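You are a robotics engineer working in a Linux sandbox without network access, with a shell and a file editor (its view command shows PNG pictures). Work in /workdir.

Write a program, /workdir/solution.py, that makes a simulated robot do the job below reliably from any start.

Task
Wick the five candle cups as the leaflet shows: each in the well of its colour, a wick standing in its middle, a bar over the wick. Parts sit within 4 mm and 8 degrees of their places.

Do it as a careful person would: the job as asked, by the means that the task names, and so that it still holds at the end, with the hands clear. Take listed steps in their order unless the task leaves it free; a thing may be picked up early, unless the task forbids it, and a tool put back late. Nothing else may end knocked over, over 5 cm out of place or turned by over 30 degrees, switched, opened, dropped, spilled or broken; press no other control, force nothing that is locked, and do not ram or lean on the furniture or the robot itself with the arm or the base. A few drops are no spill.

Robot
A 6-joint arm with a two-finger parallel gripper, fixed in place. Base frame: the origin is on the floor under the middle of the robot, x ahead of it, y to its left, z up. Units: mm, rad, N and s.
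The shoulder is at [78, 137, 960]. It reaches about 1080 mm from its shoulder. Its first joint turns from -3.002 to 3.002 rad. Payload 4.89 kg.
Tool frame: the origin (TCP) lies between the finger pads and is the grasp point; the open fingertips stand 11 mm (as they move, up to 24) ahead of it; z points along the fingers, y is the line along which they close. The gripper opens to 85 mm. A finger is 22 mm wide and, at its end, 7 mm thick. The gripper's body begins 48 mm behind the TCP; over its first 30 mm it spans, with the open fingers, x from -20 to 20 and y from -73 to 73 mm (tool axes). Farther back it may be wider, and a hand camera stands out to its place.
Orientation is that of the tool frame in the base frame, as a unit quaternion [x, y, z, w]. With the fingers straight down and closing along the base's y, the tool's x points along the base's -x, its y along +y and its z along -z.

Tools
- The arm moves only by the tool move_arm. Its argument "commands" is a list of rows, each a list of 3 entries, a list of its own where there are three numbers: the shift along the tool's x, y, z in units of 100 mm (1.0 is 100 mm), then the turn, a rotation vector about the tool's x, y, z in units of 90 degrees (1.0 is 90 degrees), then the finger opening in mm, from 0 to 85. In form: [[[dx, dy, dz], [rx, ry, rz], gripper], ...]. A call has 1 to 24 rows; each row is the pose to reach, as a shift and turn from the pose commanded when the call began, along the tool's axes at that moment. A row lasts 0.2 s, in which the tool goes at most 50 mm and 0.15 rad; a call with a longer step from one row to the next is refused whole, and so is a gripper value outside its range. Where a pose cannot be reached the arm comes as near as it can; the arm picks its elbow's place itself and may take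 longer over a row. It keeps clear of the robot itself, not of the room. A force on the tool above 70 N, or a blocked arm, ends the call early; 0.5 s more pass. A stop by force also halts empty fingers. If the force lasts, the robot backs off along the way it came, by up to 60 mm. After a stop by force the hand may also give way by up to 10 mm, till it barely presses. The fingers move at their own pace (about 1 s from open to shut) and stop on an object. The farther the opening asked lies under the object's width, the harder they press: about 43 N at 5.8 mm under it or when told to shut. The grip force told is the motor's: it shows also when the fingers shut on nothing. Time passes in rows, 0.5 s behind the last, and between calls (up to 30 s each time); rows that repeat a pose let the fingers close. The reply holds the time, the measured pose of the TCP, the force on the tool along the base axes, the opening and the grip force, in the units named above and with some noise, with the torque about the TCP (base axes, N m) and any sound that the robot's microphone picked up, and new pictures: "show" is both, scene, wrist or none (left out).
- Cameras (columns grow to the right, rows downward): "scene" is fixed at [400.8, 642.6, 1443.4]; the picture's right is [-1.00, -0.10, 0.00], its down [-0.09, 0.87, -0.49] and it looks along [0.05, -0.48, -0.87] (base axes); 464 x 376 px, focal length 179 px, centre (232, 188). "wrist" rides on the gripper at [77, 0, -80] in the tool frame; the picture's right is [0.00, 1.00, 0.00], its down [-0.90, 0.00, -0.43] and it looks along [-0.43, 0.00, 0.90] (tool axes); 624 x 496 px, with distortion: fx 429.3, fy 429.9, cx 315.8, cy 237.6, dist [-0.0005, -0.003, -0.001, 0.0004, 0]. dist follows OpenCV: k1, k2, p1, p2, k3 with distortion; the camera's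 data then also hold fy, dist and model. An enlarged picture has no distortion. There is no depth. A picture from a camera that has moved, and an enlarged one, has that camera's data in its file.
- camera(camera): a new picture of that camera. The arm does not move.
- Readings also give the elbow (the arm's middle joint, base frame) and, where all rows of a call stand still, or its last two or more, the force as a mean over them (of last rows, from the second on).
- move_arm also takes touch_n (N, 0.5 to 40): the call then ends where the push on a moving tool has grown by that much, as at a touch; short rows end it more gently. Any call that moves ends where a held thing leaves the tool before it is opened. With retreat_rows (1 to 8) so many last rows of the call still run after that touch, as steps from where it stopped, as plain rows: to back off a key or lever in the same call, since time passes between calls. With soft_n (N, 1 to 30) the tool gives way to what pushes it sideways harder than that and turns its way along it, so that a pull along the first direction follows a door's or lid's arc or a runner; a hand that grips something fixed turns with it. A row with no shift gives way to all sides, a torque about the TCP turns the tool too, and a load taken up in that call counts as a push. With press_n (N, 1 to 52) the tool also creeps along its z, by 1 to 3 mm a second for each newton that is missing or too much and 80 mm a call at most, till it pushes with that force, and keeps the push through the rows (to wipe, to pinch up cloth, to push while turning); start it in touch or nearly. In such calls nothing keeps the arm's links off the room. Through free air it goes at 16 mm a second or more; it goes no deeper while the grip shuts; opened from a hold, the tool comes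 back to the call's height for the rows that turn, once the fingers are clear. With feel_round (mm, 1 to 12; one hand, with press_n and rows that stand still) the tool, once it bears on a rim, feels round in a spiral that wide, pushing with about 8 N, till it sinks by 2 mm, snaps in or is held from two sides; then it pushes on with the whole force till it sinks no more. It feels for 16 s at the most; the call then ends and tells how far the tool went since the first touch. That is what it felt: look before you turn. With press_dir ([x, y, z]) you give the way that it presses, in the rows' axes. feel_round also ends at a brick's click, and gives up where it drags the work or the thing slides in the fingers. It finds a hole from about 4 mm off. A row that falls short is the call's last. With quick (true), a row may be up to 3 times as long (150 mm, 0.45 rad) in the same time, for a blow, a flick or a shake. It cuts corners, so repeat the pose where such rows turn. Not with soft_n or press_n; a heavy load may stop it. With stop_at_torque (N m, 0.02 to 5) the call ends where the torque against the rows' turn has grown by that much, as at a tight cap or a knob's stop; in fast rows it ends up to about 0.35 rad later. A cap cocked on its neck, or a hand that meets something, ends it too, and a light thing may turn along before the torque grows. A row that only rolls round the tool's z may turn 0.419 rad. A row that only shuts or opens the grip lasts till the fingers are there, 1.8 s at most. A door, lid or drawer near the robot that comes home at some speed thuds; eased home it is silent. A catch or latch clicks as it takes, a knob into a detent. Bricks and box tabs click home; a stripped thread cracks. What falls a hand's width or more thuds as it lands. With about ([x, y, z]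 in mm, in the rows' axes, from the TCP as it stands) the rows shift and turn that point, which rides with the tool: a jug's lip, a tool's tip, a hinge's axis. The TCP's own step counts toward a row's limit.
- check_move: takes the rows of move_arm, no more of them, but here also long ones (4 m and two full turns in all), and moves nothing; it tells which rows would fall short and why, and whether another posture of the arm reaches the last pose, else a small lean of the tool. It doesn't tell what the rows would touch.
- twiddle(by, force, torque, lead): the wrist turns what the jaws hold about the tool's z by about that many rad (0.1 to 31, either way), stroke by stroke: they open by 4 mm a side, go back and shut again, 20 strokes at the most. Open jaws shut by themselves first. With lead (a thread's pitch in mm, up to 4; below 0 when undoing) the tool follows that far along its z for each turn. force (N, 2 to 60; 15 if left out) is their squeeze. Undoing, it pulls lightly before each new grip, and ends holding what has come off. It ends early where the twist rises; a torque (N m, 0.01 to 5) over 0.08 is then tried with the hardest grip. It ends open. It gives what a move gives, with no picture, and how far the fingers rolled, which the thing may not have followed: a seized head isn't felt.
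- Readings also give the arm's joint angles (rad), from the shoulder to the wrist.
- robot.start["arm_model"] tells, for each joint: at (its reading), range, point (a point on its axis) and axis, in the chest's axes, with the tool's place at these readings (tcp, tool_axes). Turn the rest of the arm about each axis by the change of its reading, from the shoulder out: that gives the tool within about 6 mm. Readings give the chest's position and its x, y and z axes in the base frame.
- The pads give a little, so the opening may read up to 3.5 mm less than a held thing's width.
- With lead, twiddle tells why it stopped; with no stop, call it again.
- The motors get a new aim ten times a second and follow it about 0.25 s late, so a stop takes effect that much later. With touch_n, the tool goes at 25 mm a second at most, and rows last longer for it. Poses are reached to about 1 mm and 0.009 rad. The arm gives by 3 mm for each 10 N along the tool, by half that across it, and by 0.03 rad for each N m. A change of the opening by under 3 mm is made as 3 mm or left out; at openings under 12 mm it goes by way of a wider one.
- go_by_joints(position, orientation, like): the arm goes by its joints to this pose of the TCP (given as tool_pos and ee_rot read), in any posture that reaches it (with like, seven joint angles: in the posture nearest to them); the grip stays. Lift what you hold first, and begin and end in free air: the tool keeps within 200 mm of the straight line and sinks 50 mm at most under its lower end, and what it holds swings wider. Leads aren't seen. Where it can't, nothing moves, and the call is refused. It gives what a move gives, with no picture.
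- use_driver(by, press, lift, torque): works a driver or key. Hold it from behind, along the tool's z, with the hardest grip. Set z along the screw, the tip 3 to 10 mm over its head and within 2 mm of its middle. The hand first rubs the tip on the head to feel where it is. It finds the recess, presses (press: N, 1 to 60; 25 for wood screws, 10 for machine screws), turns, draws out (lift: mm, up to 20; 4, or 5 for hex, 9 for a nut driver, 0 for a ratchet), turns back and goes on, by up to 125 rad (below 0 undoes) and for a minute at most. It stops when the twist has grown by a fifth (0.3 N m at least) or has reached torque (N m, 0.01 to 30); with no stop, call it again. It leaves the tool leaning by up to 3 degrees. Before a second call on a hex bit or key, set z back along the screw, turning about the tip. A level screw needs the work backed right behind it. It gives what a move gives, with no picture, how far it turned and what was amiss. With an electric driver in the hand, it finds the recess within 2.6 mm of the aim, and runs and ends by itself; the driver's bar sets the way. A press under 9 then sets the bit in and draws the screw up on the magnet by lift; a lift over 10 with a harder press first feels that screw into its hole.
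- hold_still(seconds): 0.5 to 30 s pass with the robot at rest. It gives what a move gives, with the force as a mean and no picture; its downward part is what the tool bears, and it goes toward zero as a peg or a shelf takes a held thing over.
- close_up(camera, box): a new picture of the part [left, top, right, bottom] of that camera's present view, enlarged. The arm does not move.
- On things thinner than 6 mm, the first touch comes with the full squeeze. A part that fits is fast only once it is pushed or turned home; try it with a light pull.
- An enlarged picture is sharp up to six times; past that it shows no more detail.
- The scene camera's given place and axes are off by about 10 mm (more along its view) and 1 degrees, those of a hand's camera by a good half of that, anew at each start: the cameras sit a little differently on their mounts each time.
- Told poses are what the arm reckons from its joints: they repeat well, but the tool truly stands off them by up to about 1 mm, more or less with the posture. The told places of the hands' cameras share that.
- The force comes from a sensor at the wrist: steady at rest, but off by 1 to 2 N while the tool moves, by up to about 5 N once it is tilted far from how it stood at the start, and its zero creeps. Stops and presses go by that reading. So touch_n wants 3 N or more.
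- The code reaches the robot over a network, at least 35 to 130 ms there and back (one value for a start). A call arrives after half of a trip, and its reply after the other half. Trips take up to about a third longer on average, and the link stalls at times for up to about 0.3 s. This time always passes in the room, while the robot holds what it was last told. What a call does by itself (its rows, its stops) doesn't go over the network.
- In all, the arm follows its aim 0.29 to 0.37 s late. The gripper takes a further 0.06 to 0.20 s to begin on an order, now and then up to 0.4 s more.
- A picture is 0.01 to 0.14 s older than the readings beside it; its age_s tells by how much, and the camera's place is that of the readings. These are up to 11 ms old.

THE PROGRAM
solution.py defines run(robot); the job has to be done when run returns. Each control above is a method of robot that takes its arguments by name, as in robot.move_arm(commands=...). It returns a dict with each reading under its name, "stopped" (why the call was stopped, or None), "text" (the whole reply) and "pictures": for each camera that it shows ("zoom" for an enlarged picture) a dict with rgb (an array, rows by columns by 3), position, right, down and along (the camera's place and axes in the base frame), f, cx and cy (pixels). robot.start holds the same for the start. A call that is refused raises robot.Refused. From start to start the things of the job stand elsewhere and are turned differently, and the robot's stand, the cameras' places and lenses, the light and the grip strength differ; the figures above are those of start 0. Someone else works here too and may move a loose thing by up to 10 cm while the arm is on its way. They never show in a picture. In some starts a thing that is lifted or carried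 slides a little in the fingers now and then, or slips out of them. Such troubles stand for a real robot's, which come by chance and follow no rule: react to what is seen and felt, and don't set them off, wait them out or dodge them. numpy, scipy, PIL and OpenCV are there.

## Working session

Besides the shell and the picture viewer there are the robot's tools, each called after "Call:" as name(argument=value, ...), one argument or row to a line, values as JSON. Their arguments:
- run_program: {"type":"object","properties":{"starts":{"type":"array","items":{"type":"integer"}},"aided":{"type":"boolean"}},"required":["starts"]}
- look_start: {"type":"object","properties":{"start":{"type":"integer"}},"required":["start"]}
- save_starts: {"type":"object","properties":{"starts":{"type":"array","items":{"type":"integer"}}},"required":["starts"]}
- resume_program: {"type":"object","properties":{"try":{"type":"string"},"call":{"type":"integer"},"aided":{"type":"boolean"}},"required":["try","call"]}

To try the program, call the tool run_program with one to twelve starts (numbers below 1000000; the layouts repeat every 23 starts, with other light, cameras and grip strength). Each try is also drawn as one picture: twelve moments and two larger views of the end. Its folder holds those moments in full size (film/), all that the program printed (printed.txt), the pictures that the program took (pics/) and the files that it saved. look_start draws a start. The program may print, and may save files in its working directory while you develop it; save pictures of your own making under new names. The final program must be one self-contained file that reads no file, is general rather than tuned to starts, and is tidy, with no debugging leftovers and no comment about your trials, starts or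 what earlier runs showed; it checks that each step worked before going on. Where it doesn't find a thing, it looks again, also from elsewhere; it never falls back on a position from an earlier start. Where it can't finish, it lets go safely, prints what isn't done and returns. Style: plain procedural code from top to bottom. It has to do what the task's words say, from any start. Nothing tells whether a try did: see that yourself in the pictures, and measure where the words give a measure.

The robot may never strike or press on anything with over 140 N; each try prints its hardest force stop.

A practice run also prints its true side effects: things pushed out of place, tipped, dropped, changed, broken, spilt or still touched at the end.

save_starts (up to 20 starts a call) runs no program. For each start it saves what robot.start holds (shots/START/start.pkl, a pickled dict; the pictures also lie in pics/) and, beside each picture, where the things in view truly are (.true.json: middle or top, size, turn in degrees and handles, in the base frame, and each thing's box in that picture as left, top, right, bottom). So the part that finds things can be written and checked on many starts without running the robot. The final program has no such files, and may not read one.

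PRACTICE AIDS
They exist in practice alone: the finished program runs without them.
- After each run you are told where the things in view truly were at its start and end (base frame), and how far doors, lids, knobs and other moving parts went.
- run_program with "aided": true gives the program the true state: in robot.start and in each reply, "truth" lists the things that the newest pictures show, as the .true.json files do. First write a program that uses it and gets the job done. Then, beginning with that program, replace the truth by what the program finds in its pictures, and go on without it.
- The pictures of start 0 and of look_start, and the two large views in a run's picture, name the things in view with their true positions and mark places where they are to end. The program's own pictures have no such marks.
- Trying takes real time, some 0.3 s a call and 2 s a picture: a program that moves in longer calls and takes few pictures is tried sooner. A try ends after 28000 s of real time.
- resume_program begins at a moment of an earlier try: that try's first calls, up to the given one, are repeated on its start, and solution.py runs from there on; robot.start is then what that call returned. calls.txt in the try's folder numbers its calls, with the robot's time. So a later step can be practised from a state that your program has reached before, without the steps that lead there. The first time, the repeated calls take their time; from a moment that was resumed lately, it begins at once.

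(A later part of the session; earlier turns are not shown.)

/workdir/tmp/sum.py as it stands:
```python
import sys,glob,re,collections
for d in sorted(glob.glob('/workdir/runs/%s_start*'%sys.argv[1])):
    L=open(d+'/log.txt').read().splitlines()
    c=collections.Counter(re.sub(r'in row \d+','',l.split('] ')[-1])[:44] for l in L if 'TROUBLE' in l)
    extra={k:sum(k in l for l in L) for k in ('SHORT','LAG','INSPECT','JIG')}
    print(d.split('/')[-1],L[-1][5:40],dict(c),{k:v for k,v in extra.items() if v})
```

Call:
run_program(
  starts=[289,290,291,292,293,294,295,296,297,298,299,300],
)

```text
start 289: the program ran to its end; ended at 522 s after 225 calls; force stops 0; side effects: none; picture: runs/037_start289/film.png
truly, at the start (base frame, mm): pouring jig middle [265.0, 763.0, 762.0], turned 1.0 degrees; candle cup middle [-75.0, 654.0, 776.0], turned -22.0 degrees; tabbed wick middle [464.0, 461.0, 780.0], turned 127.0 degrees; centring bar middle [517.0, 655.0, 763.0], turned 1.0 degrees; candle cup middle [259.0, 580.0, 776.0], turned 52.0 degrees; centring bar middle [617.0, 658.0, 763.0], turned 1.0 degrees; candle cup middle [7.0, 647.0, 776.0], turned -102.0 degrees; centring bar middle [516.0, 705.0, 763.0], turned 1.0 degrees; candle cup middle [-71.0, 562.0, 776.0], turned -168.0 degrees; centring bar middle [661.0, 733.0, 755.0], turned -64.0 degrees; candle cup middle [70.0, 554.0, 776.0], turned 1.0 degrees; centring bar middle [597.0, 812.0, 753.0], turned -47.0 degrees
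truly, at the end (base frame, mm): pouring jig middle [265.0, 763.0, 762.0], turned 1.0 degrees; candle cup middle [120.0, 768.0, 790.0], turned -41.0 degrees; tabbed wick middle [406.0, 775.0, 809.0], turned -129.0 degrees; centring bar middle [192.0, 769.0, 820.0], turned 91.0 degrees; candle cup middle [193.0, 769.0, 790.0], turned 91.0 degrees; tabbed wick middle [264.0, 773.0, 809.0], turned 21.0 degrees; centring bar middle [264.0, 772.0, 820.0], turned 92.0 degrees; candle cup middle [265.0, 772.0, 790.0], turned -79.0 degrees; tabbed wick middle [335.0, 773.0, 809.0], turned 51.0 degrees; centring bar middle [120.0, 768.0, 820.0], turned 92.0 degrees; candle cup middle [335.0, 773.0, 790.0], turned 124.0 degrees; tabbed wick middle [120.0, 768.0, 809.0], turned 31.0 degrees; centring bar middle [406.0, 775.0, 820.0], turned -88.0 degrees; candle cup middle [407.0, 774.0, 790.0], turned -47.0 degrees; tabbed wick middle [192.0, 770.0, 809.0], turned -3.0 degrees; centring bar middle [335.0, 772.0, 820.0], turned -88.0 degrees
Looking again: stopped in row 5: the held thing left the tool; the commanded pose is now the measured one
Looking again: stopped in row 5: the held thing left the tool; the commanded pose is now the measured one
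end t=522 undone []

start 290: the program ran to its end; ended at 677 s after 235 calls; force stops 0; side effects: none; picture: runs/037_start290/film.png
truly, at the start (base frame, mm): pouring jig middle [105.0, 684.0, 762.0], turned 0.0 degrees; candle cup middle [-262.0, 466.0, 776.0], turned 76.0 degrees; tabbed wick middle [182.0, 398.0, 780.0], turned -126.0 degrees; centring bar middle [285.0, 563.0, 755.0], turned 44.0 degrees; candle cup middle [-20.0, 466.0, 776.0], turned 157.0 degrees; tabbed wick middle [345.0, 457.0, 789.0], turned 0.0 degrees; centring bar middle [482.0, 593.0, 762.0], turned 3.0 degrees; candle cup middle [85.0, 537.0, 776.0], turned -177.0 degrees; tabbed wick middle [405.0, 457.0, 789.0], turned 0.0 degrees; centring bar middle [355.0, 620.0, 763.0], turned 0.0 degrees; candle cup middle [-176.0, 416.0, 772.0], turned 8.0 degrees; tabbed wick middle [315.0, 512.0, 789.0], turned 0.0 degrees; centring bar middle [461.0, 732.0, 752.0], turned -129.0 degrees; candle cup middle [107.0, 468.0, 776.0], turned -178.0 degrees; tabbed wick middle [375.0, 512.0, 789.0], turned 0.0 degrees; centring bar middle [341.0, 700.0, 757.0], turned -162.0 degrees
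truly, at the end (base frame, mm): pouring jig middle [105.0, 684.0, 762.0], turned 0.0 degrees; candle cup middle [-39.0, 692.0, 790.0], turned 56.0 degrees; tabbed wick middle [250.0, 692.0, 809.0], turned -115.0 degrees; centring bar middle [34.0, 693.0, 820.0], turned 90.0 degrees; candle cup middle [34.0, 692.0, 790.0], turned 177.0 degrees; tabbed wick middle [105.0, 692.0, 809.0], turned 39.0 degrees; centring bar middle [105.0, 693.0, 820.0], turned 90.0 degrees; candle cup middle [106.0, 692.0, 790.0], turned -148.0 degrees; tabbed wick middle [178.0, 694.0, 809.0], turned 31.0 degrees; centring bar middle [-38.0, 691.0, 820.0], turned 90.0 degrees; candle cup middle [178.0, 693.0, 790.0], turned 8.0 degrees; tabbed wick middle [-39.0, 692.0, 809.0], turned 41.0 degrees; centring bar middle [177.0, 694.0, 820.0], turned -90.0 degrees; candle cup middle [250.0, 692.0, 790.0], turned -148.0 degrees; tabbed wick middle [33.0, 693.0, 809.0], turned 40.0 degrees; centring bar middle [251.0, 692.0, 820.0], turned -88.0 degrees
Looking again: a cup isn't where it was
end t=677 undone []

start 291: the program ran to its end; ended at 457 s after 190 calls; force stops 0; side effects: none; picture: runs/037_start291/film.png
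truly, at the start (base frame, mm): pouring jig middle [255.0, 684.0, 762.0], turned 0.0 degrees; candle cup middle [-124.0, 571.0, 776.0], turned 68.0 degrees; tabbed wick middle [469.0, 382.0, 780.0], turned -104.0 degrees; centring bar middle [480.0, 561.0, 762.0], turned -148.0 degrees; candle cup middle [139.0, 559.0, 776.0], turned -137.0 degrees; tabbed wick middle [495.0, 457.0, 789.0], turned 0.0 degrees; centring bar middle [605.0, 570.0, 763.0], turned 0.0 degrees; candle cup middle [60.0, 570.0, 776.0], turned 0.0 degrees; tabbed wick middle [555.0, 457.0, 789.0], turned 0.0 degrees; centring bar middle [576.0, 717.0, 755.0], turned 23.0 degrees; candle cup middle [-95.0, 441.0, 776.0], turned -95.0 degrees; tabbed wick middle [465.0, 512.0, 789.0], turned 0.0 degrees; centring bar middle [605.0, 620.0, 763.0], turned 0.0 degrees; candle cup middle [-32.0, 553.0, 776.0], turned -94.0 degrees; tabbed wick middle [525.0, 512.0, 789.0], turned 0.0 degrees; centring bar middle [571.0, 667.0, 761.0], turned 164.0 degrees
truly, at the end (base frame, mm): pouring jig middle [255.0, 684.0, 762.0], turned 0.0 degrees; candle cup middle [111.0, 691.0, 790.0], turned 38.0 degrees; tabbed wick middle [400.0, 693.0, 809.0], turned -84.0 degrees; centring bar middle [112.0, 692.0, 820.0], turned -90.0 degrees; candle cup middle [184.0, 692.0, 790.0], turned -118.0 degrees; tabbed wick middle [254.0, 693.0, 809.0], turned 30.0 degrees; centring bar middle [329.0, 693.0, 820.0], turned 90.0 degrees; candle cup middle [255.0, 692.0, 790.0], turned 20.0 degrees; tabbed wick middle [328.0, 693.0, 809.0], turned 30.0 degrees; centring bar middle [401.0, 694.0, 820.0], turned 90.0 degrees; candle cup middle [328.0, 692.0, 790.0], turned -165.0 degrees; tabbed wick middle [111.0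, 692.0, 809.0], turned 40.0 degrees; centring bar middle [254.0, 692.0, 820.0], turned 90.0 degrees; candle cup middle [400.0, 693.0, 790.0], turned -154.0 degrees; tabbed wick middle [183.0, 692.0, 809.0], turned 30.0 degrees; centring bar middle [184.0, 693.0, 820.0], turned -91.0 degrees
end t=457 undone []

start 292: the program ran to its end; ended at 470 s after 197 calls; force stops 0; side effects: none; picture: runs/037_start292/film.png
truly, at the start (base frame, mm): pouring jig middle [256.0, 671.0, 762.0], turned -1.0 degrees; candle cup middle [-41.0, 601.0, 776.0], turned -139.0 degrees; centring bar middle [477.0, 567.0, 761.0], turned -148.0 degrees; candle cup middle [81.0, 559.0, 776.0], turned 52.0 degrees; tabbed wick middle [493.0, 442.0, 789.0], turned -1.0 degrees; centring bar middle [604.0, 554.0, 763.0], turned -1.0 degrees; candle cup middle [-117.0, 455.0, 776.0], turned 117.0 degrees; tabbed wick middle [580.0, 440.0, 789.0], turned -18.0 degrees; centring bar middle [506.0, 691.0, 755.0], turned -169.0 degrees; candle cup middle [175.0, 517.0, 776.0], turned 33.0 degrees; tabbed wick middle [464.0, 497.0, 789.0], turned -1.0 degrees; candle cup middle [306.0, 468.0, 776.0], turned -43.0 degrees; tabbed wick middle [524.0, 496.0, 789.0], turned -1.0 degrees; centring bar middle [505.0, 655.0, 763.0], turned -1.0 degrees; candle board middle [255.0, 572.0, 750.0], turned -1.0 degrees; candle leaflet middle [294.0, 847.0, 873.0], turned 0.0 degrees
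truly, at the end (base frame, mm): pouring jig middle [256.0, 671.0, 762.0], turned -1.0 degrees; candle cup middle [112.0, 680.0, 790.0], turned -159.0 degrees; tabbed wick middle [399.0, 677.0, 809.0], turned -18.0 degrees; centring bar middle [184.0, 680.0, 820.0], turned -90.0 degrees; candle cup middle [184.0, 680.0, 790.0], turned 82.0 degrees; tabbed wick middle [255.0, 679.0, 809.0], turned 29.0 degrees; centring bar middle [327.0, 678.0, 820.0], turned 89.0 degrees; candle cup middle [256.0, 679.0, 790.0], turned 126.0 degrees; tabbed wick middle [328.0, 678.0, 809.0], turned 12.0 degrees; centring bar middle [255.0, 679.0, 820.0], turned -91.0 degrees; candle cup middle [327.0, 678.0, 790.0], turned -7.0 degrees; tabbed wick middle [112.0, 680.0, 809.0], turned 39.0 degrees; centring bar middle [399.0, 677.0, 820.0], turned 89.0 degrees; candle cup middle [400.0, 677.0, 790.0], turned -74.0 degrees; tabbed wick middle [184.0, 680.0, 809.0], turned 39.0 degrees; centring bar middle [112.0, 680.0, 820.0], turned 89.0 degrees
end t=470 undone []

start 293: the program ran to its end; ended at 454 s after 197 calls; force stops 0; side effects: none; picture: runs/037_start293/film.png
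truly, at the start (base frame, mm): pouring jig middle [354.0, 675.0, 762.0], turned 0.0 degrees; candle cup middle [165.0, 459.0, 776.0], turned -79.0 degrees; tabbed wick middle [416.0, 429.0, 789.0], turned -94.0 degrees; centring bar middle [534.0, 575.0, 755.0], turned 124.0 degrees; candle cup middle [377.0, 506.0, 776.0], turned 101.0 degrees; tabbed wick middle [593.0, 447.0, 789.0], turned 0.0 degrees; centring bar middle [683.0, 542.0, 762.0], turned -10.0 degrees; candle cup middle [40.0, 524.0, 776.0], turned 82.0 degrees; tabbed wick middle [653.0, 446.0, 789.0], turned 0.0 degrees; centring bar middle [626.0, 606.0, 763.0], turned -4.0 degrees; candle cup middle [24.0, 437.0, 776.0], turned -33.0 degrees; tabbed wick middle [564.0, 502.0, 789.0], turned 0.0 degrees; centring bar middle [704.0, 609.0, 763.0], turned 0.0 degrees; candle cup middle [-3.0, 600.0, 776.0], turned 21.0 degrees; tabbed wick middle [624.0, 501.0, 789.0], turned 0.0 degrees; centring bar middle [653.0, 704.0, 755.0], turned 13.0 degrees
truly, at the end (base frame, mm): pouring jig middle [354.0, 675.0, 762.0], turned 0.0 degrees; candle cup middle [211.0, 683.0, 790.0], turned -69.0 degrees; tabbed wick middle [210.0, 684.0, 809.0], turned -63.0 degrees; centring bar middle [282.0, 683.0, 820.0], turned 90.0 degrees; candle cup middle [282.0, 684.0, 790.0], turned 161.0 degrees; tabbed wick middle [427.0, 682.0, 809.0], turned 20.0 degrees; centring bar middle [426.0, 682.0, 820.0], turned -91.0 degrees; candle cup middle [354.0, 682.0, 790.0], turned 22.0 degrees; tabbed wick middle [499.0, 682.0, 809.0], turned 20.0 degrees; centring bar middle [210.0, 683.0, 820.0], turned 90.0 degrees; candle cup middle [426.0, 682.0, 790.0], turned -93.0 degrees; tabbed wick middle [282.0,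 684.0, 809.0], turned 30.0 degrees; centring bar middle [354.0, 682.0, 820.0], turned 90.0 degrees; candle cup middle [499.0, 682.0, 790.0], turned -39.0 degrees; tabbed wick middle [354.0, 683.0, 809.0], turned 30.0 degrees; centring bar middle [499.0, 681.0, 820.0], turned 90.0 degrees
end t=454 undone []

start 294: the program ran to its end; ended at 518 s after 213 calls; force stops 0; side effects: none; picture: runs/037_start294/film.png
truly, at the start (base frame, mm): pouring jig middle [255.0, 684.0, 762.0], turned 0.0 degrees; candle cup middle [17.0, 580.0, 776.0], turned 94.0 degrees; tabbed wick middle [419.0, 462.0, 789.0], turned 60.0 degrees; centring bar middle [505.0, 570.0, 763.0], turned 0.0 degrees; candle cup middle [114.0, 536.0, 776.0], turned -111.0 degrees; tabbed wick middle [495.0, 457.0, 789.0], turned 0.0 degrees; centring bar middle [631.0, 596.0, 762.0], turned 38.0 degrees; candle cup middle [240.0, 515.0, 776.0], turned -115.0 degrees; tabbed wick middle [555.0, 457.0, 789.0], turned 0.0 degrees; centring bar middle [528.0, 726.0, 753.0], turned 144.0 degrees; candle cup middle [-39.0, 422.0, 774.0], turned 19.0 degrees; tabbed wick middle [465.0, 512.0, 789.0], turned 0.0 degrees; centring bar middle [597.0, 723.0, 753.0], turned -125.0 degrees; candle cup middle [-114.0, 523.0, 776.0], turned -129.0 degrees; tabbed wick middle [525.0, 512.0, 789.0], turned 0.0 degrees; centring bar middle [505.0, 670.0, 763.0], turned 0.0 degrees
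truly, at the end (base frame, mm): pouring jig middle [255.0, 684.0, 762.0], turned 0.0 degrees; candle cup middle [111.0, 691.0, 790.0], turned 85.0 degrees; tabbed wick middle [183.0, 692.0, 809.0], turned 88.0 degrees; centring bar middle [182.0, 691.0, 820.0], turned 90.0 degrees; candle cup middle [183.0, 691.0, 790.0], turned -82.0 degrees; tabbed wick middle [327.0, 692.0, 809.0], turned 46.0 degrees; centring bar middle [326.0, 691.0, 820.0], turned -90.0 degrees; candle cup middle [255.0, 692.0, 790.0], turned -75.0 degrees; tabbed wick middle [398.0, 691.0, 809.0], turned 20.0 degrees; centring bar middle [255.0, 691.0, 820.0], turned 90.0 degrees; candle cup middle [328.0, 692.0, 790.0], turned -31.0 degrees; tabbed wick middle [111.0, 692.0, 809.0], turned 40.0 degrees; centring bar middle [398.0, 692.0, 820.0], turned -90.0 degrees; candle cup middle [398.0, 692.0, 790.0], turned 161.0 degrees; tabbed wick middle [255.0, 692.0, 809.0], turned 20.0 degrees; centring bar middle [110.0, 691.0, 820.0], turned 90.0 degrees
Looking again: stopped in row 4: the held thing left the tool; the commanded pose is now the measured one
Looking again: a bar isn't where it was
end t=518 undone []

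start 295: the program ran to its end; ended at 571 s after 230 calls; force stops 0; side effects: none; picture: runs/037_start295/film.png
truly, at the start (base frame, mm): pouring jig middle [105.0, 684.0, 762.0], turned 0.0 degrees; candle cup middle [-204.0, 600.0, 776.0], turned 97.0 degrees; centring bar middle [355.0, 570.0, 763.0], turned 0.0 degrees; candle cup middle [145.0, 473.0, 776.0], turned 16.0 degrees; centring bar middle [455.0, 570.0, 763.0], turned 0.0 degrees; candle cup middle [-283.0, 514.0, 776.0], turned -131.0 degrees; tabbed wick middle [405.0, 457.0, 789.0], turned 0.0 degrees; centring bar middle [355.0, 620.0, 763.0], turned 0.0 degrees; candle cup middle [-18.0, 567.0, 776.0], turned -88.0 degrees; centring bar middle [483.0, 701.0, 761.0], turned -143.0 degrees; candle cup middle [54.0, 421.0, 773.0], turned 38.0 degrees; centring bar middle [397.0, 680.0, 755.0], turned -80.0 degrees
truly, at the end (base frame, mm): pouring jig middle [105.0, 684.0, 762.0], turned 0.0 degrees; candle cup middle [-40.0, 692.0, 790.0], turned 88.0 degrees; tabbed wick middle [248.0, 693.0, 809.0], turned -43.0 degrees; centring bar middle [32.0, 692.0, 820.0], turned 90.0 degrees; candle cup middle [33.0, 692.0, 790.0], turned 55.0 degrees; tabbed wick middle [105.0, 692.0, 809.0], turned -149.0 degrees; centring bar middle [176.0, 692.0, 820.0], turned 90.0 degrees; candle cup middle [105.0, 691.0, 790.0], turned -152.0 degrees; tabbed wick middle [176.0, 693.0, 809.0], turned 30.0 degrees; centring bar middle [-40.0, 692.0, 820.0], turned -89.0 degrees; candle cup middle [176.0, 692.0, 790.0], turned -67.0 degrees; tabbed wick middle [-40.0, 692.0, 809.0], turned 46.0 degrees; centring bar middle [249.0, 693.0, 820.0], turned -88.0 degrees; candle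 cup middle [248.0, 692.0, 790.0], turned -11.0 degrees; tabbed wick middle [32.0, 693.0, 809.0], turned 40.0 degrees; centring bar middle [105.0, 692.0, 820.0], turned 90.0 degrees
Looking again: stopped in row 6: the held thing left the tool; the commanded pose is now the measured one
Looking again: stopped in row 5: the held thing left the tool; the commanded pose is now the measured one
Looking again: stopped in row 5: the held thing left the tool; the commanded pose is now the measured one
end t=571 undone []

start 296: the program crashed; ended at 1702 s after 388 calls; force stops 0; side effects: none; picture: runs/037_start296/film.png
truly, at the start (base frame, mm): pouring jig middle [405.0, 684.0, 762.0], turned 0.0 degrees; candle cup middle [44.0, 420.0, 773.0], turned -130.0 degrees; tabbed wick middle [572.0, 378.0, 746.0], turned -4.0 degrees; centring bar middle [655.0, 570.0, 763.0], turned 0.0 degrees; candle cup middle [126.0, 523.0, 776.0], turned -173.0 degrees; tabbed wick middle [645.0, 457.0, 789.0], turned 0.0 degrees; centring bar middle [755.0, 570.0, 763.0], turned 0.0 degrees; candle cup middle [46.0, 639.0, 776.0], turned -100.0 degrees; tabbed wick middle [705.0, 457.0, 789.0], turned 0.0 degrees; centring bar middle [685.0, 607.0, 761.0], turned 17.0 degrees; candle cup middle [45.0, 544.0, 776.0], turned 121.0 degrees; tabbed wick middle [615.0, 512.0, 789.0], turned 0.0 degrees; centring bar middle [795.0, 683.0, 760.0], turned -14.0 degrees; candle cup middle [380.0, 514.0, 776.0], turned -59.0 degrees; tabbed wick middle [675.0, 512.0, 789.0], turned 0.0 degrees; centring bar middle [717.0, 690.0, 755.0], turned 91.0 degrees
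truly, at the end (base frame, mm): pouring jig middle [405.0, 684.0, 762.0], turned 0.0 degrees; candle cup middle [262.0, 692.0, 790.0], turned -129.0 degrees; tabbed wick middle [548.0, 692.0, 809.0], turned -93.0 degrees; centring bar middle [261.0, 692.0, 820.0], turned 90.0 degrees; candle cup middle [333.0, 692.0, 790.0], turned 136.0 degrees; tabbed wick middle [411.0, 703.0, 808.0], turned 16.0 degrees; centring bar middle [402.0, 703.0, 802.0], turned 104.0 degrees; candle cup middle [404.0, 693.0, 790.0], turned -164.0 degrees; tabbed wick middle [477.0, 692.0, 809.0], turned 30.0 degrees; centring bar middle [333.0, 692.0, 820.0], turned 90.0 degrees; candle cup middle [477.0, 692.0, 790.0], turned 61.0 degrees; centring bar middle [549.0, 692.0, 820.0], turned -89.0 degrees; candle cup middle [549.0, 692.0, 790.0], turned -79.0 degrees; tabbed wick middle [334.0, 692.0, 809.0], turned 31.0 degrees; centring bar middle [478.0, 692.0, 820.0], turned 90.0 degrees; candle leaflet middle [405.0, 845.0, 873.0], turned 0.0 degrees
Looking again: stopped in row 23: the held thing left the tool; the commanded pose is now the measured one
Looking again: the wick doesn't go in
Looking again: a wick isn't where it was
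Looking again: the fingers met something on their way to a wick
Looking again: a wick isn't where it was
Looking again: a wick isn't where it was
Looking again: a wick isn't where it was
Looking again: a wick isn't where it was
Looking again: a wick isn't where it was
Looking again: a wick isn't where it was
Looking again: a wick isn't where it was
Looking again: a wick isn't where it was
Looking again: no way to hold a wick
Looking again: no way to hold a wick
Looking again: no way to hold a wick
Looking again: no way to hold a wick
Looking again: a wick isn't where it was
Traceback (most recent call last):
  File "solution.py", line 1908, in run
    do_job(world)
    ~~~~~~^^^^^^^
  File "solution.py", line 1880, in do_job
    do_step(world, due[0])
    ~~~~~~~^^^^^^^^^^^^^^^
  File "solution.py", line 1860, in do_step
    carry_out(world, *chosen)
    ~~~~~~~~~^^^^^^^^^^^^^^^^
  File "solution.py", line 1830, in carry_out
    well = pick(world, part, well)
  File "solution.py", line 1641, in pick
    if approach(world, part, plan, leeway=1 + attempt / 2):
       ~~~~~~~~^^^^^^^^^^^^^^^^^^^^^^^^^^^^^^^^^^^^^^^^^^^
  File "solution.py", line 1599, in approach
    view = travel(world, within_reach(world, backed_off(plan.tool, rise)))
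  File "solution.py", line 1154, in travel
    return move_freely(world, rise + path + sink, picture=True)
  File "solution.py", line 1078, in move_freely
    view = move(world, poses + poses[-1:] * (2 if picture else 0), step, picture)
  File "solution.py", line 1069, in move
    view = take_reply(world, world.robot.move_arm(commands=as_commands(world, rows), **options, **show))
                             ~~~~~~~~~~~~~~~~~~~~^^^^^^^^^^^^^^^^^^^^^^^^^^^^^^^^^^^^^^^^^^^^^^^^^^^^^^
  File "solution.py", line 1958, in g
    if world.reply['t'] > CAP: log('CAP'); raise SystemError('cap')
                                           ^^^^^^^^^^^^^^^^^^^^^^^^
SystemError: cap

start 297: the program ran to its end; ended at 442 s after 186 calls; force stops 0; side effects: none; picture: runs/037_start297/film.png
truly, at the start (base frame, mm): pouring jig middle [305.0, 734.0, 762.0], turned 0.0 degrees; candle cup middle [111.0, 601.0, 776.0], turned -16.0 degrees; tabbed wick middle [459.0, 460.0, 780.0], turned 142.0 degrees; centring bar middle [529.0, 638.0, 762.0], turned 15.0 degrees; candle cup middle [211.0, 608.0, 776.0], turned 114.0 degrees; tabbed wick middle [545.0, 507.0, 789.0], turned 0.0 degrees; centring bar middle [655.0, 620.0, 763.0], turned 0.0 degrees; candle cup middle [-56.0, 617.0, 776.0], turned 43.0 degrees; tabbed wick middle [605.0, 507.0, 789.0], turned 0.0 degrees; centring bar middle [561.0, 777.0, 755.0], turned 19.0 degrees; candle cup middle [303.0, 550.0, 776.0], turned 144.0 degrees; tabbed wick middle [515.0, 562.0, 789.0], turned 0.0 degrees; centring bar middle [648.0, 756.0, 755.0], turned 106.0 degrees; candle cup middle [22.0, 500.0, 776.0], turned 114.0 degrees; tabbed wick middle [575.0, 562.0, 789.0], turned 0.0 degrees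; centring bar middle [555.0, 720.0, 763.0], turned 0.0 degrees
truly, at the end (base frame, mm): pouring jig middle [305.0, 734.0, 762.0], turned 0.0 degrees; candle cup middle [161.0, 742.0, 790.0], turned -15.0 degrees; tabbed wick middle [448.0, 741.0, 809.0], turned -150.0 degrees; centring bar middle [235.0, 741.0, 820.0], turned 91.0 degrees; candle cup middle [233.0, 741.0, 790.0], turned 154.0 degrees; tabbed wick middle [305.0, 742.0, 809.0], turned 31.0 degrees; centring bar middle [377.0, 741.0, 820.0], turned 90.0 degrees; candle cup middle [305.0, 742.0, 790.0], turned 53.0 degrees; tabbed wick middle [377.0, 742.0, 809.0], turned 30.0 degrees; centring bar middle [305.0, 742.0, 820.0], turned -90.0 degrees; candle cup middle [377.0, 741.0, 790.0], turned 114.0 degrees; tabbed wick middle [161.0, 742.0, 809.0], turned 30.0 degrees; centring bar middle [447.0, 742.0, 820.0], turned 90.0 degrees; candle cup middle [448.0, 741.0, 790.0], turned 54.0 degrees; tabbed wick middle [234.0, 742.0, 809.0], turned 30.0 degrees; centring bar middle [161.0, 741.0, 820.0], turned 90.0 degrees
end t=442 undone []

start 298: the program ran to its end; ended at 619 s after 225 calls; force stops 0; side effects: none; picture: runs/037_start298/film.png
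truly, at the start (base frame, mm): pouring jig middle [391.0, 730.0, 762.0], turned 0.0 degrees; candle cup middle [5.0, 581.0, 776.0], turned -60.0 degrees; tabbed wick middle [528.0, 516.0, 789.0], turned -129.0 degrees; centring bar middle [640.0, 614.0, 763.0], turned 0.0 degrees; candle cup middle [366.0, 571.0, 776.0], turned 139.0 degrees; tabbed wick middle [629.0, 501.0, 789.0], turned 0.0 degrees; centring bar middle [740.0, 613.0, 763.0], turned 0.0 degrees; candle cup middle [186.0, 635.0, 776.0], turned -38.0 degrees; tabbed wick middle [689.0, 501.0, 789.0], turned 0.0 degrees; centring bar middle [640.0, 664.0, 763.0], turned 0.0 degrees; candle cup middle [281.0, 544.0, 776.0], turned -123.0 degrees; tabbed wick middle [599.0, 557.0, 789.0], turned 0.0 degrees; centring bar middle [740.0, 663.0, 763.0], turned 0.0 degrees; candle cup middle [26.0, 676.0, 776.0], turned -86.0 degrees; tabbed wick middle [659.0, 556.0, 789.0], turned 0.0 degrees; centring bar middle [679.0, 745.0, 757.0], turned -10.0 degrees
truly, at the end (base frame, mm): pouring jig middle [391.0, 730.0, 762.0], turned 0.0 degrees; candle cup middle [247.0, 739.0, 790.0], turned -110.0 degrees; tabbed wick middle [247.0, 740.0, 809.0], turned -99.0 degrees; centring bar middle [319.0, 740.0, 820.0], turned 90.0 degrees; candle cup middle [319.0, 739.0, 790.0], turned 104.0 degrees; tabbed wick middle [461.0, 738.0, 809.0], turned 55.0 degrees; centring bar middle [462.0, 738.0, 820.0], turned 89.0 degrees; candle cup middle [391.0, 739.0, 790.0], turned -89.0 degrees; tabbed wick middle [533.0, 737.0, 809.0], turned 119.0 degrees; centring bar middle [248.0, 739.0, 820.0], turned 90.0 degrees; candle cup middle [462.0, 737.0, 790.0], turned -154.0 degrees; tabbed wick middle [319.0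, 739.0, 809.0], turned 30.0 degrees; centring bar middle [392.0, 738.0, 820.0], turned 89.0 degrees; candle cup middle [534.0, 737.0, 790.0], turned -147.0 degrees; tabbed wick middle [391.0, 739.0, 809.0], turned 29.0 degrees; centring bar middle [533.0, 737.0, 820.0], turned -90.0 degrees
Looking again: a bar isn't where it was
end t=618 undone []

start 299: the program ran to its end; ended at 488 s after 202 calls; force stops 0; side effects: none; picture: runs/037_start299/film.png
truly, at the start (base frame, mm): pouring jig middle [405.0, 684.0, 762.0], turned 0.0 degrees; candle cup middle [72.0, 578.0, 776.0], turned -108.0 degrees; tabbed wick middle [518.0, 384.0, 780.0], turned 133.0 degrees; centring bar middle [654.0, 581.0, 763.0], turned 0.0 degrees; candle cup middle [94.0, 417.0, 773.0], turned -155.0 degrees; tabbed wick middle [645.0, 457.0, 789.0], turned 0.0 degrees; centring bar middle [755.0, 570.0, 763.0], turned 0.0 degrees; candle cup middle [210.0, 570.0, 776.0], turned 0.0 degrees; tabbed wick middle [720.0, 461.0, 789.0], turned -4.0 degrees; centring bar middle [639.0, 709.0, 755.0], turned 5.0 degrees; candle cup middle [318.0, 415.0, 772.0], turned 144.0 degrees; tabbed wick middle [604.0, 503.0, 789.0], turned -145.0 degrees; centring bar middle [764.0, 715.0, 753.0], turned -106.0 degrees; candle cup middle [449.0, 454.0, 776.0], turned -80.0 degrees; tabbed wick middle [675.0, 512.0, 789.0], turned 0.0 degrees; centring bar middle [655.0, 670.0, 763.0], turned 0.0 degrees
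truly, at the end (base frame, mm): pouring jig middle [405.0, 684.0, 762.0], turned 0.0 degrees; candle cup middle [261.0, 692.0, 790.0], turned -119.0 degrees; tabbed wick middle [549.0, 692.0, 809.0], turned -147.0 degrees; centring bar middle [332.0, 692.0, 820.0], turned 90.0 degrees; candle cup middle [332.0, 692.0, 790.0], turned 164.0 degrees; tabbed wick middle [406.0, 691.0, 809.0], turned 20.0 degrees; centring bar middle [549.0, 692.0, 820.0], turned 90.0 degrees; candle cup middle [405.0, 691.0, 790.0], turned -40.0 degrees; tabbed wick middle [476.0, 692.0, 809.0], turned 30.0 degrees; centring bar middle [405.0, 690.0, 820.0], turned 90.0 degrees; candle cup middle [476.0, 692.0, 790.0], turned 132.0 degrees; tabbed wick middle [260.0, 692.0, 809.0], turned -114.0 degrees; centring bar middle [476.0, 693.0, 820.0], turned -90.0 degrees; candle cup middle [549.0, 692.0, 790.0], turned -100.0 degrees; tabbed wick middle [332.0, 692.0, 809.0], turned 30.0 degrees; centring bar middle [261.0, 692.0, 820.0], turned -91.0 degrees
end t=488 undone []

start 300: the program ran to its end; ended at 495 s after 209 calls; force stops 0; side effects: none; picture: runs/037_start300/film.png
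truly, at the start (base frame, mm): pouring jig middle [301.0, 719.0, 762.0], turned -179.0 degrees; candle cup middle [221.0, 555.0, 776.0], turned 161.0 degrees; tabbed wick middle [439.0, 431.0, 780.0], turned -19.0 degrees; centring bar middle [536.0, 611.0, 763.0], turned 28.0 degrees; candle cup middle [-10.0, 526.0, 776.0], turned 90.0 degrees; tabbed wick middle [545.0, 507.0, 789.0], turned 0.0 degrees; centring bar middle [675.0, 626.0, 763.0], turned 24.0 degrees; candle cup middle [22.0, 636.0, 776.0], turned 47.0 degrees; tabbed wick middle [605.0, 507.0, 789.0], turned 0.0 degrees; centring bar middle [636.0, 753.0, 755.0], turned -7.0 degrees; candle cup middle [-64.0, 644.0, 776.0], turned -156.0 degrees; tabbed wick middle [515.0, 562.0, 789.0], turned 0.0 degrees; centring bar middle [635.0, 686.0, 763.0], turned 176.0 degrees; candle cup middle [331.0, 521.0, 776.0], turned 52.0 degrees; tabbed wick middle [575.0, 562.0, 789.0], turned 0.0 degrees; centring bar middle [563.0, 757.0, 755.0], turned 71.0 degrees
truly, at the end (base frame, mm): pouring jig middle [301.0, 719.0, 762.0], turned -179.0 degrees; candle cup middle [445.0, 714.0, 790.0], turned 123.0 degrees; tabbed wick middle [445.0, 715.0, 809.0], turned 17.0 degrees; centring bar middle [157.0, 709.0, 820.0], turned 92.0 degrees; candle cup middle [373.0, 712.0, 790.0], turned 31.0 degrees; tabbed wick middle [301.0, 711.0, 809.0], turned 31.0 degrees; centring bar middle [301.0, 710.0, 820.0], turned 91.0 degrees; candle cup middle [301.0, 711.0, 790.0], turned -12.0 degrees; tabbed wick middle [373.0, 712.0, 809.0], turned 31.0 degrees; centring bar middle [373.0, 711.0, 820.0], turned 91.0 degrees; candle cup middle [228.0, 710.0, 790.0], turned -146.0 degrees; tabbed wick middle [157.0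, 708.0, 809.0], turned 31.0 degrees; centring bar middle [229.0, 709.0, 820.0], turned -89.0 degrees; candle cup middle [157.0, 708.0, 790.0], turned 73.0 degrees; tabbed wick middle [228.0, 710.0, 809.0], turned 31.0 degrees; centring bar middle [444.0, 714.0, 820.0], turned 91.0 degrees
Looking again: stopped in row 5: the held thing left the tool; the commanded pose is now the measured one
end t=495 undone []
```

```bash
cd /workdir; python tmp/sum.py 037 | cut -c1-220; grep -n "STOP" runs/037_start296/log.txt | head -3; grep -v ' stock \|   well\|mouth vote' runs/037_start296/log.txt | awk '$1>=168 && $1<=262' | sed -e 's/parts:.*c4([^)]*)/parts:/' | cut -c1-230 | head -120
```

```text
037_start289   522s END undone [] cpu 74 MB 324 {'stopped : the held thing left the tool; the ': 2} {}
037_start290   677s END undone [] cpu 181 MB 325 {"a cup isn't where it was": 1} {'INSPECT': 1}
037_start291   457s END undone [] cpu 70 MB 326 {} {}
037_start292   470s END undone [] cpu 77 MB 322 {} {}
037_start293   454s END undone [] cpu 78 MB 315 {} {}
037_start294   518s END undone [] cpu 96 MB 321 {'stopped : the held thing left the tool; the ': 1, "a bar isn't where it was": 1} {}
037_start295   571s END undone [] cpu 116 MB 317 {'stopped : the held thing left the tool; the ': 3} {}
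037_start296  1702s CAP {'stopped : the held thing left the tool; the ': 1, "the wick doesn't go in": 1, "a wick isn't where it was": 10, 'the fingers met something on their way to a ': 1, 'no way to hold a wick': 4} {'L
037_start297   442s END undone [] cpu 74 MB 321 {} {}
037_start298   618s END undone [] cpu 151 MB 315 {"a bar isn't where it was": 1} {}
037_start299   488s END undone [] cpu 74 MB 315 {} {}
037_start300   495s END undone [] cpu 77 MB 324 {'stopped : the held thing left the tool; the ': 1} {}
161: 169   403s STOP stopped in row 23: the held thing left the tool; the commanded pose is now the measured one [401.8, 681.8, 894.0] 9.2
 168   403s   grip missed 0.3 gap 16.1 force 22 None
 169   403s STOP stopped in row 23: the held thing left the tool; the commanded pose is now the measured one [401.8, 681.8, 894.0] 9.2
 169   408s TROUBLE [401.2 681.2 894.1] stopped in row 23: the held thing left the tool; the commanded pose is now the measured one
 174   418s parts: w(261,692,808 t0 0.79) w(333,691,808 t0 0.77) w(404,692,808 t0 0.80) w(476,692,808 t0 0.82) w(547,692,808 t0 0.83) b(259,691,818 t0 0.71) b(332,691,818 t0 0.75)
 174   418s INSPECT 2
 177   442s parts: w(261,692,808 t0 0.79) w(333,691,808 t0 0.77) w(476,692,808 t0 0.82) w(547,692,808 t0 0.83) b(259,691,818 t0 0.71) b(332,691,818 t0 0.75) w(398,693,809 t6 0.73)
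 177   442s pick bar [716.8 689.3 754.2] tilt 0 -> well 3 3 cost 15 grip 66/84 lean 14 askew [ 0. -0.  0.]
 179   468s     pick bar mark 0.84 d [-0.5  0.3 -0. ] rot [-0.1  0.6 -0.3] 
 182   471s   grip missed -0.2 gap 66.0 force 21 None
 183   474s     hold bar mark 0.75 d [-0.3  0.1 -0.2] rot [ 0.  -0.1  0.3] 
 183   474s     target cup mark 0.72 d [ 0.3 -0.5  0. ] rot [ 0. -0. -0.] 
 183   474s      in cup: standing 0.91 leaning 0.92 tilt 2
 183   474s     target wick mark 0.91 d [ 1.8 -0.5  0. ] rot [-0.1  0.  -0. ] 
 185   479s   put missed 0.9 off [0.4 0.4] force [0.3, 0.4, 1.2] stopped in row 3: the force on the tool 
 188   483s     left bar mark 0.79 d [1.2 0.3 0. ] rot [-0. -0.  0.] 
 188   483s      in cup: standing 0.51 leaning 0.56 tilt 3
 188   483s pick bar [794.8 683.1 759.3] tilt 8 -> well 4 4 cost 43 grip 66/84 lean 35 askew [ 0. -0.  0.]
 190   491s     pick bar mark 0.94 d [-0.1  0.1 -0.1] rot [-0.   1.9  0.3] 
 193   495s   grip missed -0.5 gap 66.0 force 21 None
 196   508s     hold bar mark 0.97 d [-0.   0.1 -1.4] rot [-0.6 -2.4 -0.5] 
 196   508s     target cup mark 0.84 d [-0.3  0.1  0. ] rot [ 0. -0.  0.] 
 196   508s      in cup: standing 0.83 leaning 0.85 tilt 1
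 196   508s     target wick mark 0.83 d [ 0.1  0.  -0. ] rot [-0.  0. -0.] 
 198   512s   put missed 0.3 off [0.6 0.4] force [0.2, 0.3, 1.4] stopped in row 3: the force on the tool 
 201   516s     left bar mark 0.94 d [ 0.2 -0.7  0. ] rot [-0.  -0.   0.1] 
 201   516s      in cup: standing 0.62 leaning 0.70 tilt 4
 205   526s parts: w(261,692,808 t0 0.79) w(333,691,808 t0 0.77) w(476,692,808 t0 0.82) w(547,692,808 t0 0.83) b(259,691,818 t0 0.71) b(332,691,818 t0 0.75) w(399,693,809 t7 0.65) b(477,691,818 t0 0.66) b(548,690,818 t0 0.76)
 205   526s pick wick [399.3 693.4 809.6] tilt 7 -> well 2 2 cost 1 grip 3/21 lean 7 askew [0. 0. 0.]
 206   549s     pick wick mark 0.80 d [0.3 3.7 0.2] rot [-5.2  1.1  0. ] 
 206   549s pick wick [399.6 697.1 809.9] tilt 7 -> well 2 2 cost 1 grip 3/21 lean 7 askew [0. 0. 0.]
 207   551s     pick wick mark 0.81 d [0.2 1.3 0. ] rot [-2.1  0.2 -0. ] 
 210   555s   grip missed 0.1 gap 3.2 force 30 None
 211   558s     hold wick mark 0.85 d [-1.  -5.7 -2.7] rot [-0.1  2.6  0. ] 
 212   560s     hold wick mark 0.83 d [ 0.  -0.1 -0. ] rot [-0.  -0.3  0. ] 
 212   560s     target cup mark 0.68 d [-0.8 -0.6 -0. ] rot [ 0. -0. -0.] 
 214   563s   put missed 38.1 off [-1.2 -0.2] force [-1.0, -0.5, 0.2] stopped in row 2: the force on the tool 
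 216   566s     hold wick mark 0.78 d [-0.3 -1.4 -0. ] rot [ 0.1  1.6 -0. ] 
 216   566s     target cup mark 0.64 d [-0.7 -0.6  0. ] rot [ 0. -0. -0.] 
 218   570s   put missed 30.0 off [-1.1 -0.4] force [-0.7, -0.6, 0.1] stopped in row 3: the force on the tool 
 220   573s     hold wick mark 0.81 d [-0.2 -1.2  0. ] rot [-0.2  1.4 -0. ] 
 220   573s     target cup mark 0.70 d [-0.7  0.9  0. ] rot [ 0. -0. -0.] 
 221   574s   LAG 5.3 0.4
 222   575s   put missed 62.6 off [0.9 0.1] force [-0.8, -0.2, 0.6] stopped in row 1: the force on the tool 
 223   576s TROUBLE [406.9 705.9 926.5] the wick doesn't go in
 227   585s parts: w(261,692,808 t0 0.79) w(333,691,808 t0 0.77) w(476,692,808 t0 0.82) w(547,692,808 t0 0.83) b(259,691,818 t0 0.71) b(332,691,818 t0 0.75) b(477,691,818 t0 0.66) b(548,690,818 t0 0.76)
 227   585s INSPECT 2
 230   609s parts: w(261,692,808 t0 0.79) w(333,691,808 t0 0.77) w(476,692,808 t0 0.82) w(547,692,808 t0 0.83) b(259,691,818 t0 0.71) b(332,691,818 t0 0.75) b(477,691,818 t0 0.66) b(548,690,818 t0 0.76)
 231   625s     hold wick mark 0.78 d [-0.6 -3.8 -3.1] rot [-0.1  1.3 -0. ] 
 232   627s     hold wick mark 0.77 d [0.1 0.2 0. ] rot [ 0.1  0.2 -0. ] 
 232   627s     target cup mark 0.68 d [-0.7  0.7  0. ] rot [ 0. -0. -0.] 
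 234   632s   put missed 1.7 off [ 0.  -0.1] force [-0.4, -0.3, 0.2] stopped in row 4: the force on the tool 
 235   633s   slid off [0.8 0.  0.3] force [-0.1, -0.8, 0.6] None
 238   637s      in cup: standing 0.28 leaning 0.43 tilt 9
 238   637s     left wick mark 0.43 d [-1.   3.1  1. ] rot [-8.1 -4.2  0. ] 
 239   640s      in cup: standing 0.27 leaning 0.43 tilt 8
 239   640s     left wick mark 0.43 d [5.1 3.1 0.8] rot [-6.   6.   0.1] 
 242   648s parts: w(261,692,808 t0 0.79) w(333,691,808 t0 0.77) w(476,692,808 t0 0.82) w(547,692,808 t0 0.83) b(259,691,818 t0 0.71) b(332,691,818 t0 0.75) b(477,691,818 t0 0.66) b(548,690,818 t0 0.76) w(411,703,809 t7 0.61)
 242   648s INSPECT 2
 245   680s parts: w(261,692,808 t0 0.79) w(333,691,808 t0 0.77) w(476,692,808 t0 0.82) w(547,692,808 t0 0.83) b(259,691,818 t0 0.71) b(332,691,818 t0 0.75) b(477,691,818 t0 0.66) b(548,690,818 t0 0.76) w(411,704,807 t8 0.56)
 245   680s pick wick [411.7 704.4 807. ] tilt 8 -> well 2 2 cost 1 grip 3/21 lean 6 askew [ 0. -0.  0.]
 246   697s     pick wick mark 0.45 d [-0.7 -2.1  0. ] rot [-1.6  0.5  0.1] 
 246   697s TROUBLE [409.2 705.4 888.6] a wick isn't where it was
 250   706s parts: w(261,692,808 t0 0.79) w(333,691,808 t0 0.77) w(476,692,808 t0 0.82) w(547,692,808 t0 0.83) b(259,691,818 t0 0.71) b(332,691,818 t0 0.75) b(477,691,818 t0 0.66) b(548,690,818 t0 0.76) w(411,703,804 t9 0.62)
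 250   706s INSPECT 2
 253   733s parts: w(261,692,808 t0 0.79) w(333,691,808 t0 0.77) w(476,692,808 t0 0.82) w(547,692,808 t0 0.83) b(259,691,818 t0 0.71) b(332,691,818 t0 0.75) b(477,691,818 t0 0.66) b(548,690,818 t0 0.76) w(411,703,800 t8 0.59)
 253   733s pick wick [411.6 703.2 801. ] tilt 8 -> well 2 2 cost 3 grip 3/21 lean 7 askew [ 0. -0.  0.]
 254   748s     pick wick mark 0.54 d [ 1.9 -0.6  0. ] rot [1.2 0.5 0. ] 
 256   750s TROUBLE [416.4 705.  857. ] the fingers met something on their way to a wick
 260   760s parts: w(261,692,808 t0 0.79) w(333,691,808 t0 0.77) w(476,692,808 t0 0.82) w(547,692,808 t0 0.83) b(259,691,818 t0 0.71) b(332,691,818 t0 0.75) b(477,691,818 t0 0.66) b(548,690,818 t0 0.76) w(411,703,803 t11 0.61)
 260   760s INSPECT 2
```

```bash
cd /workdir && ls runs/037_start296/ | grep jpg | awk -F_ '{print $0}' | sed -n '/d017[0-9]\|d020[5-9]\|d021[0-2]\|d02[23]0\|d0245/p' | tr '\n' ' '; python - <<'E'
import cv2,numpy as np
r='/workdir/runs/037_start296/'
a=cv2.imread(r+'d0177_stock.jpg'); b=cv2.imread(r+'d0230_stock.jpg')
print(a.shape,b.shape)
cv2.imwrite('/workdir/tmp/v.png',np.vstack([a[:496],b[:496]]))
E
```

```text
d0174_stock.jpg d0177_stock.jpg d0179_pick_bar.jpg d0205_stock.jpg d0206_pick_wick.jpg d0207_pick_wick.jpg d0211_hold_wick.jpg d0212_hold_wick.jpg d0212_target_cup.jpg d0220_hold_wick.jpg d0220_target_cup.jpg d0230_stock.jpg d0245_stock.jpg (496, 1872, 3) (496, 1872, 3)
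```

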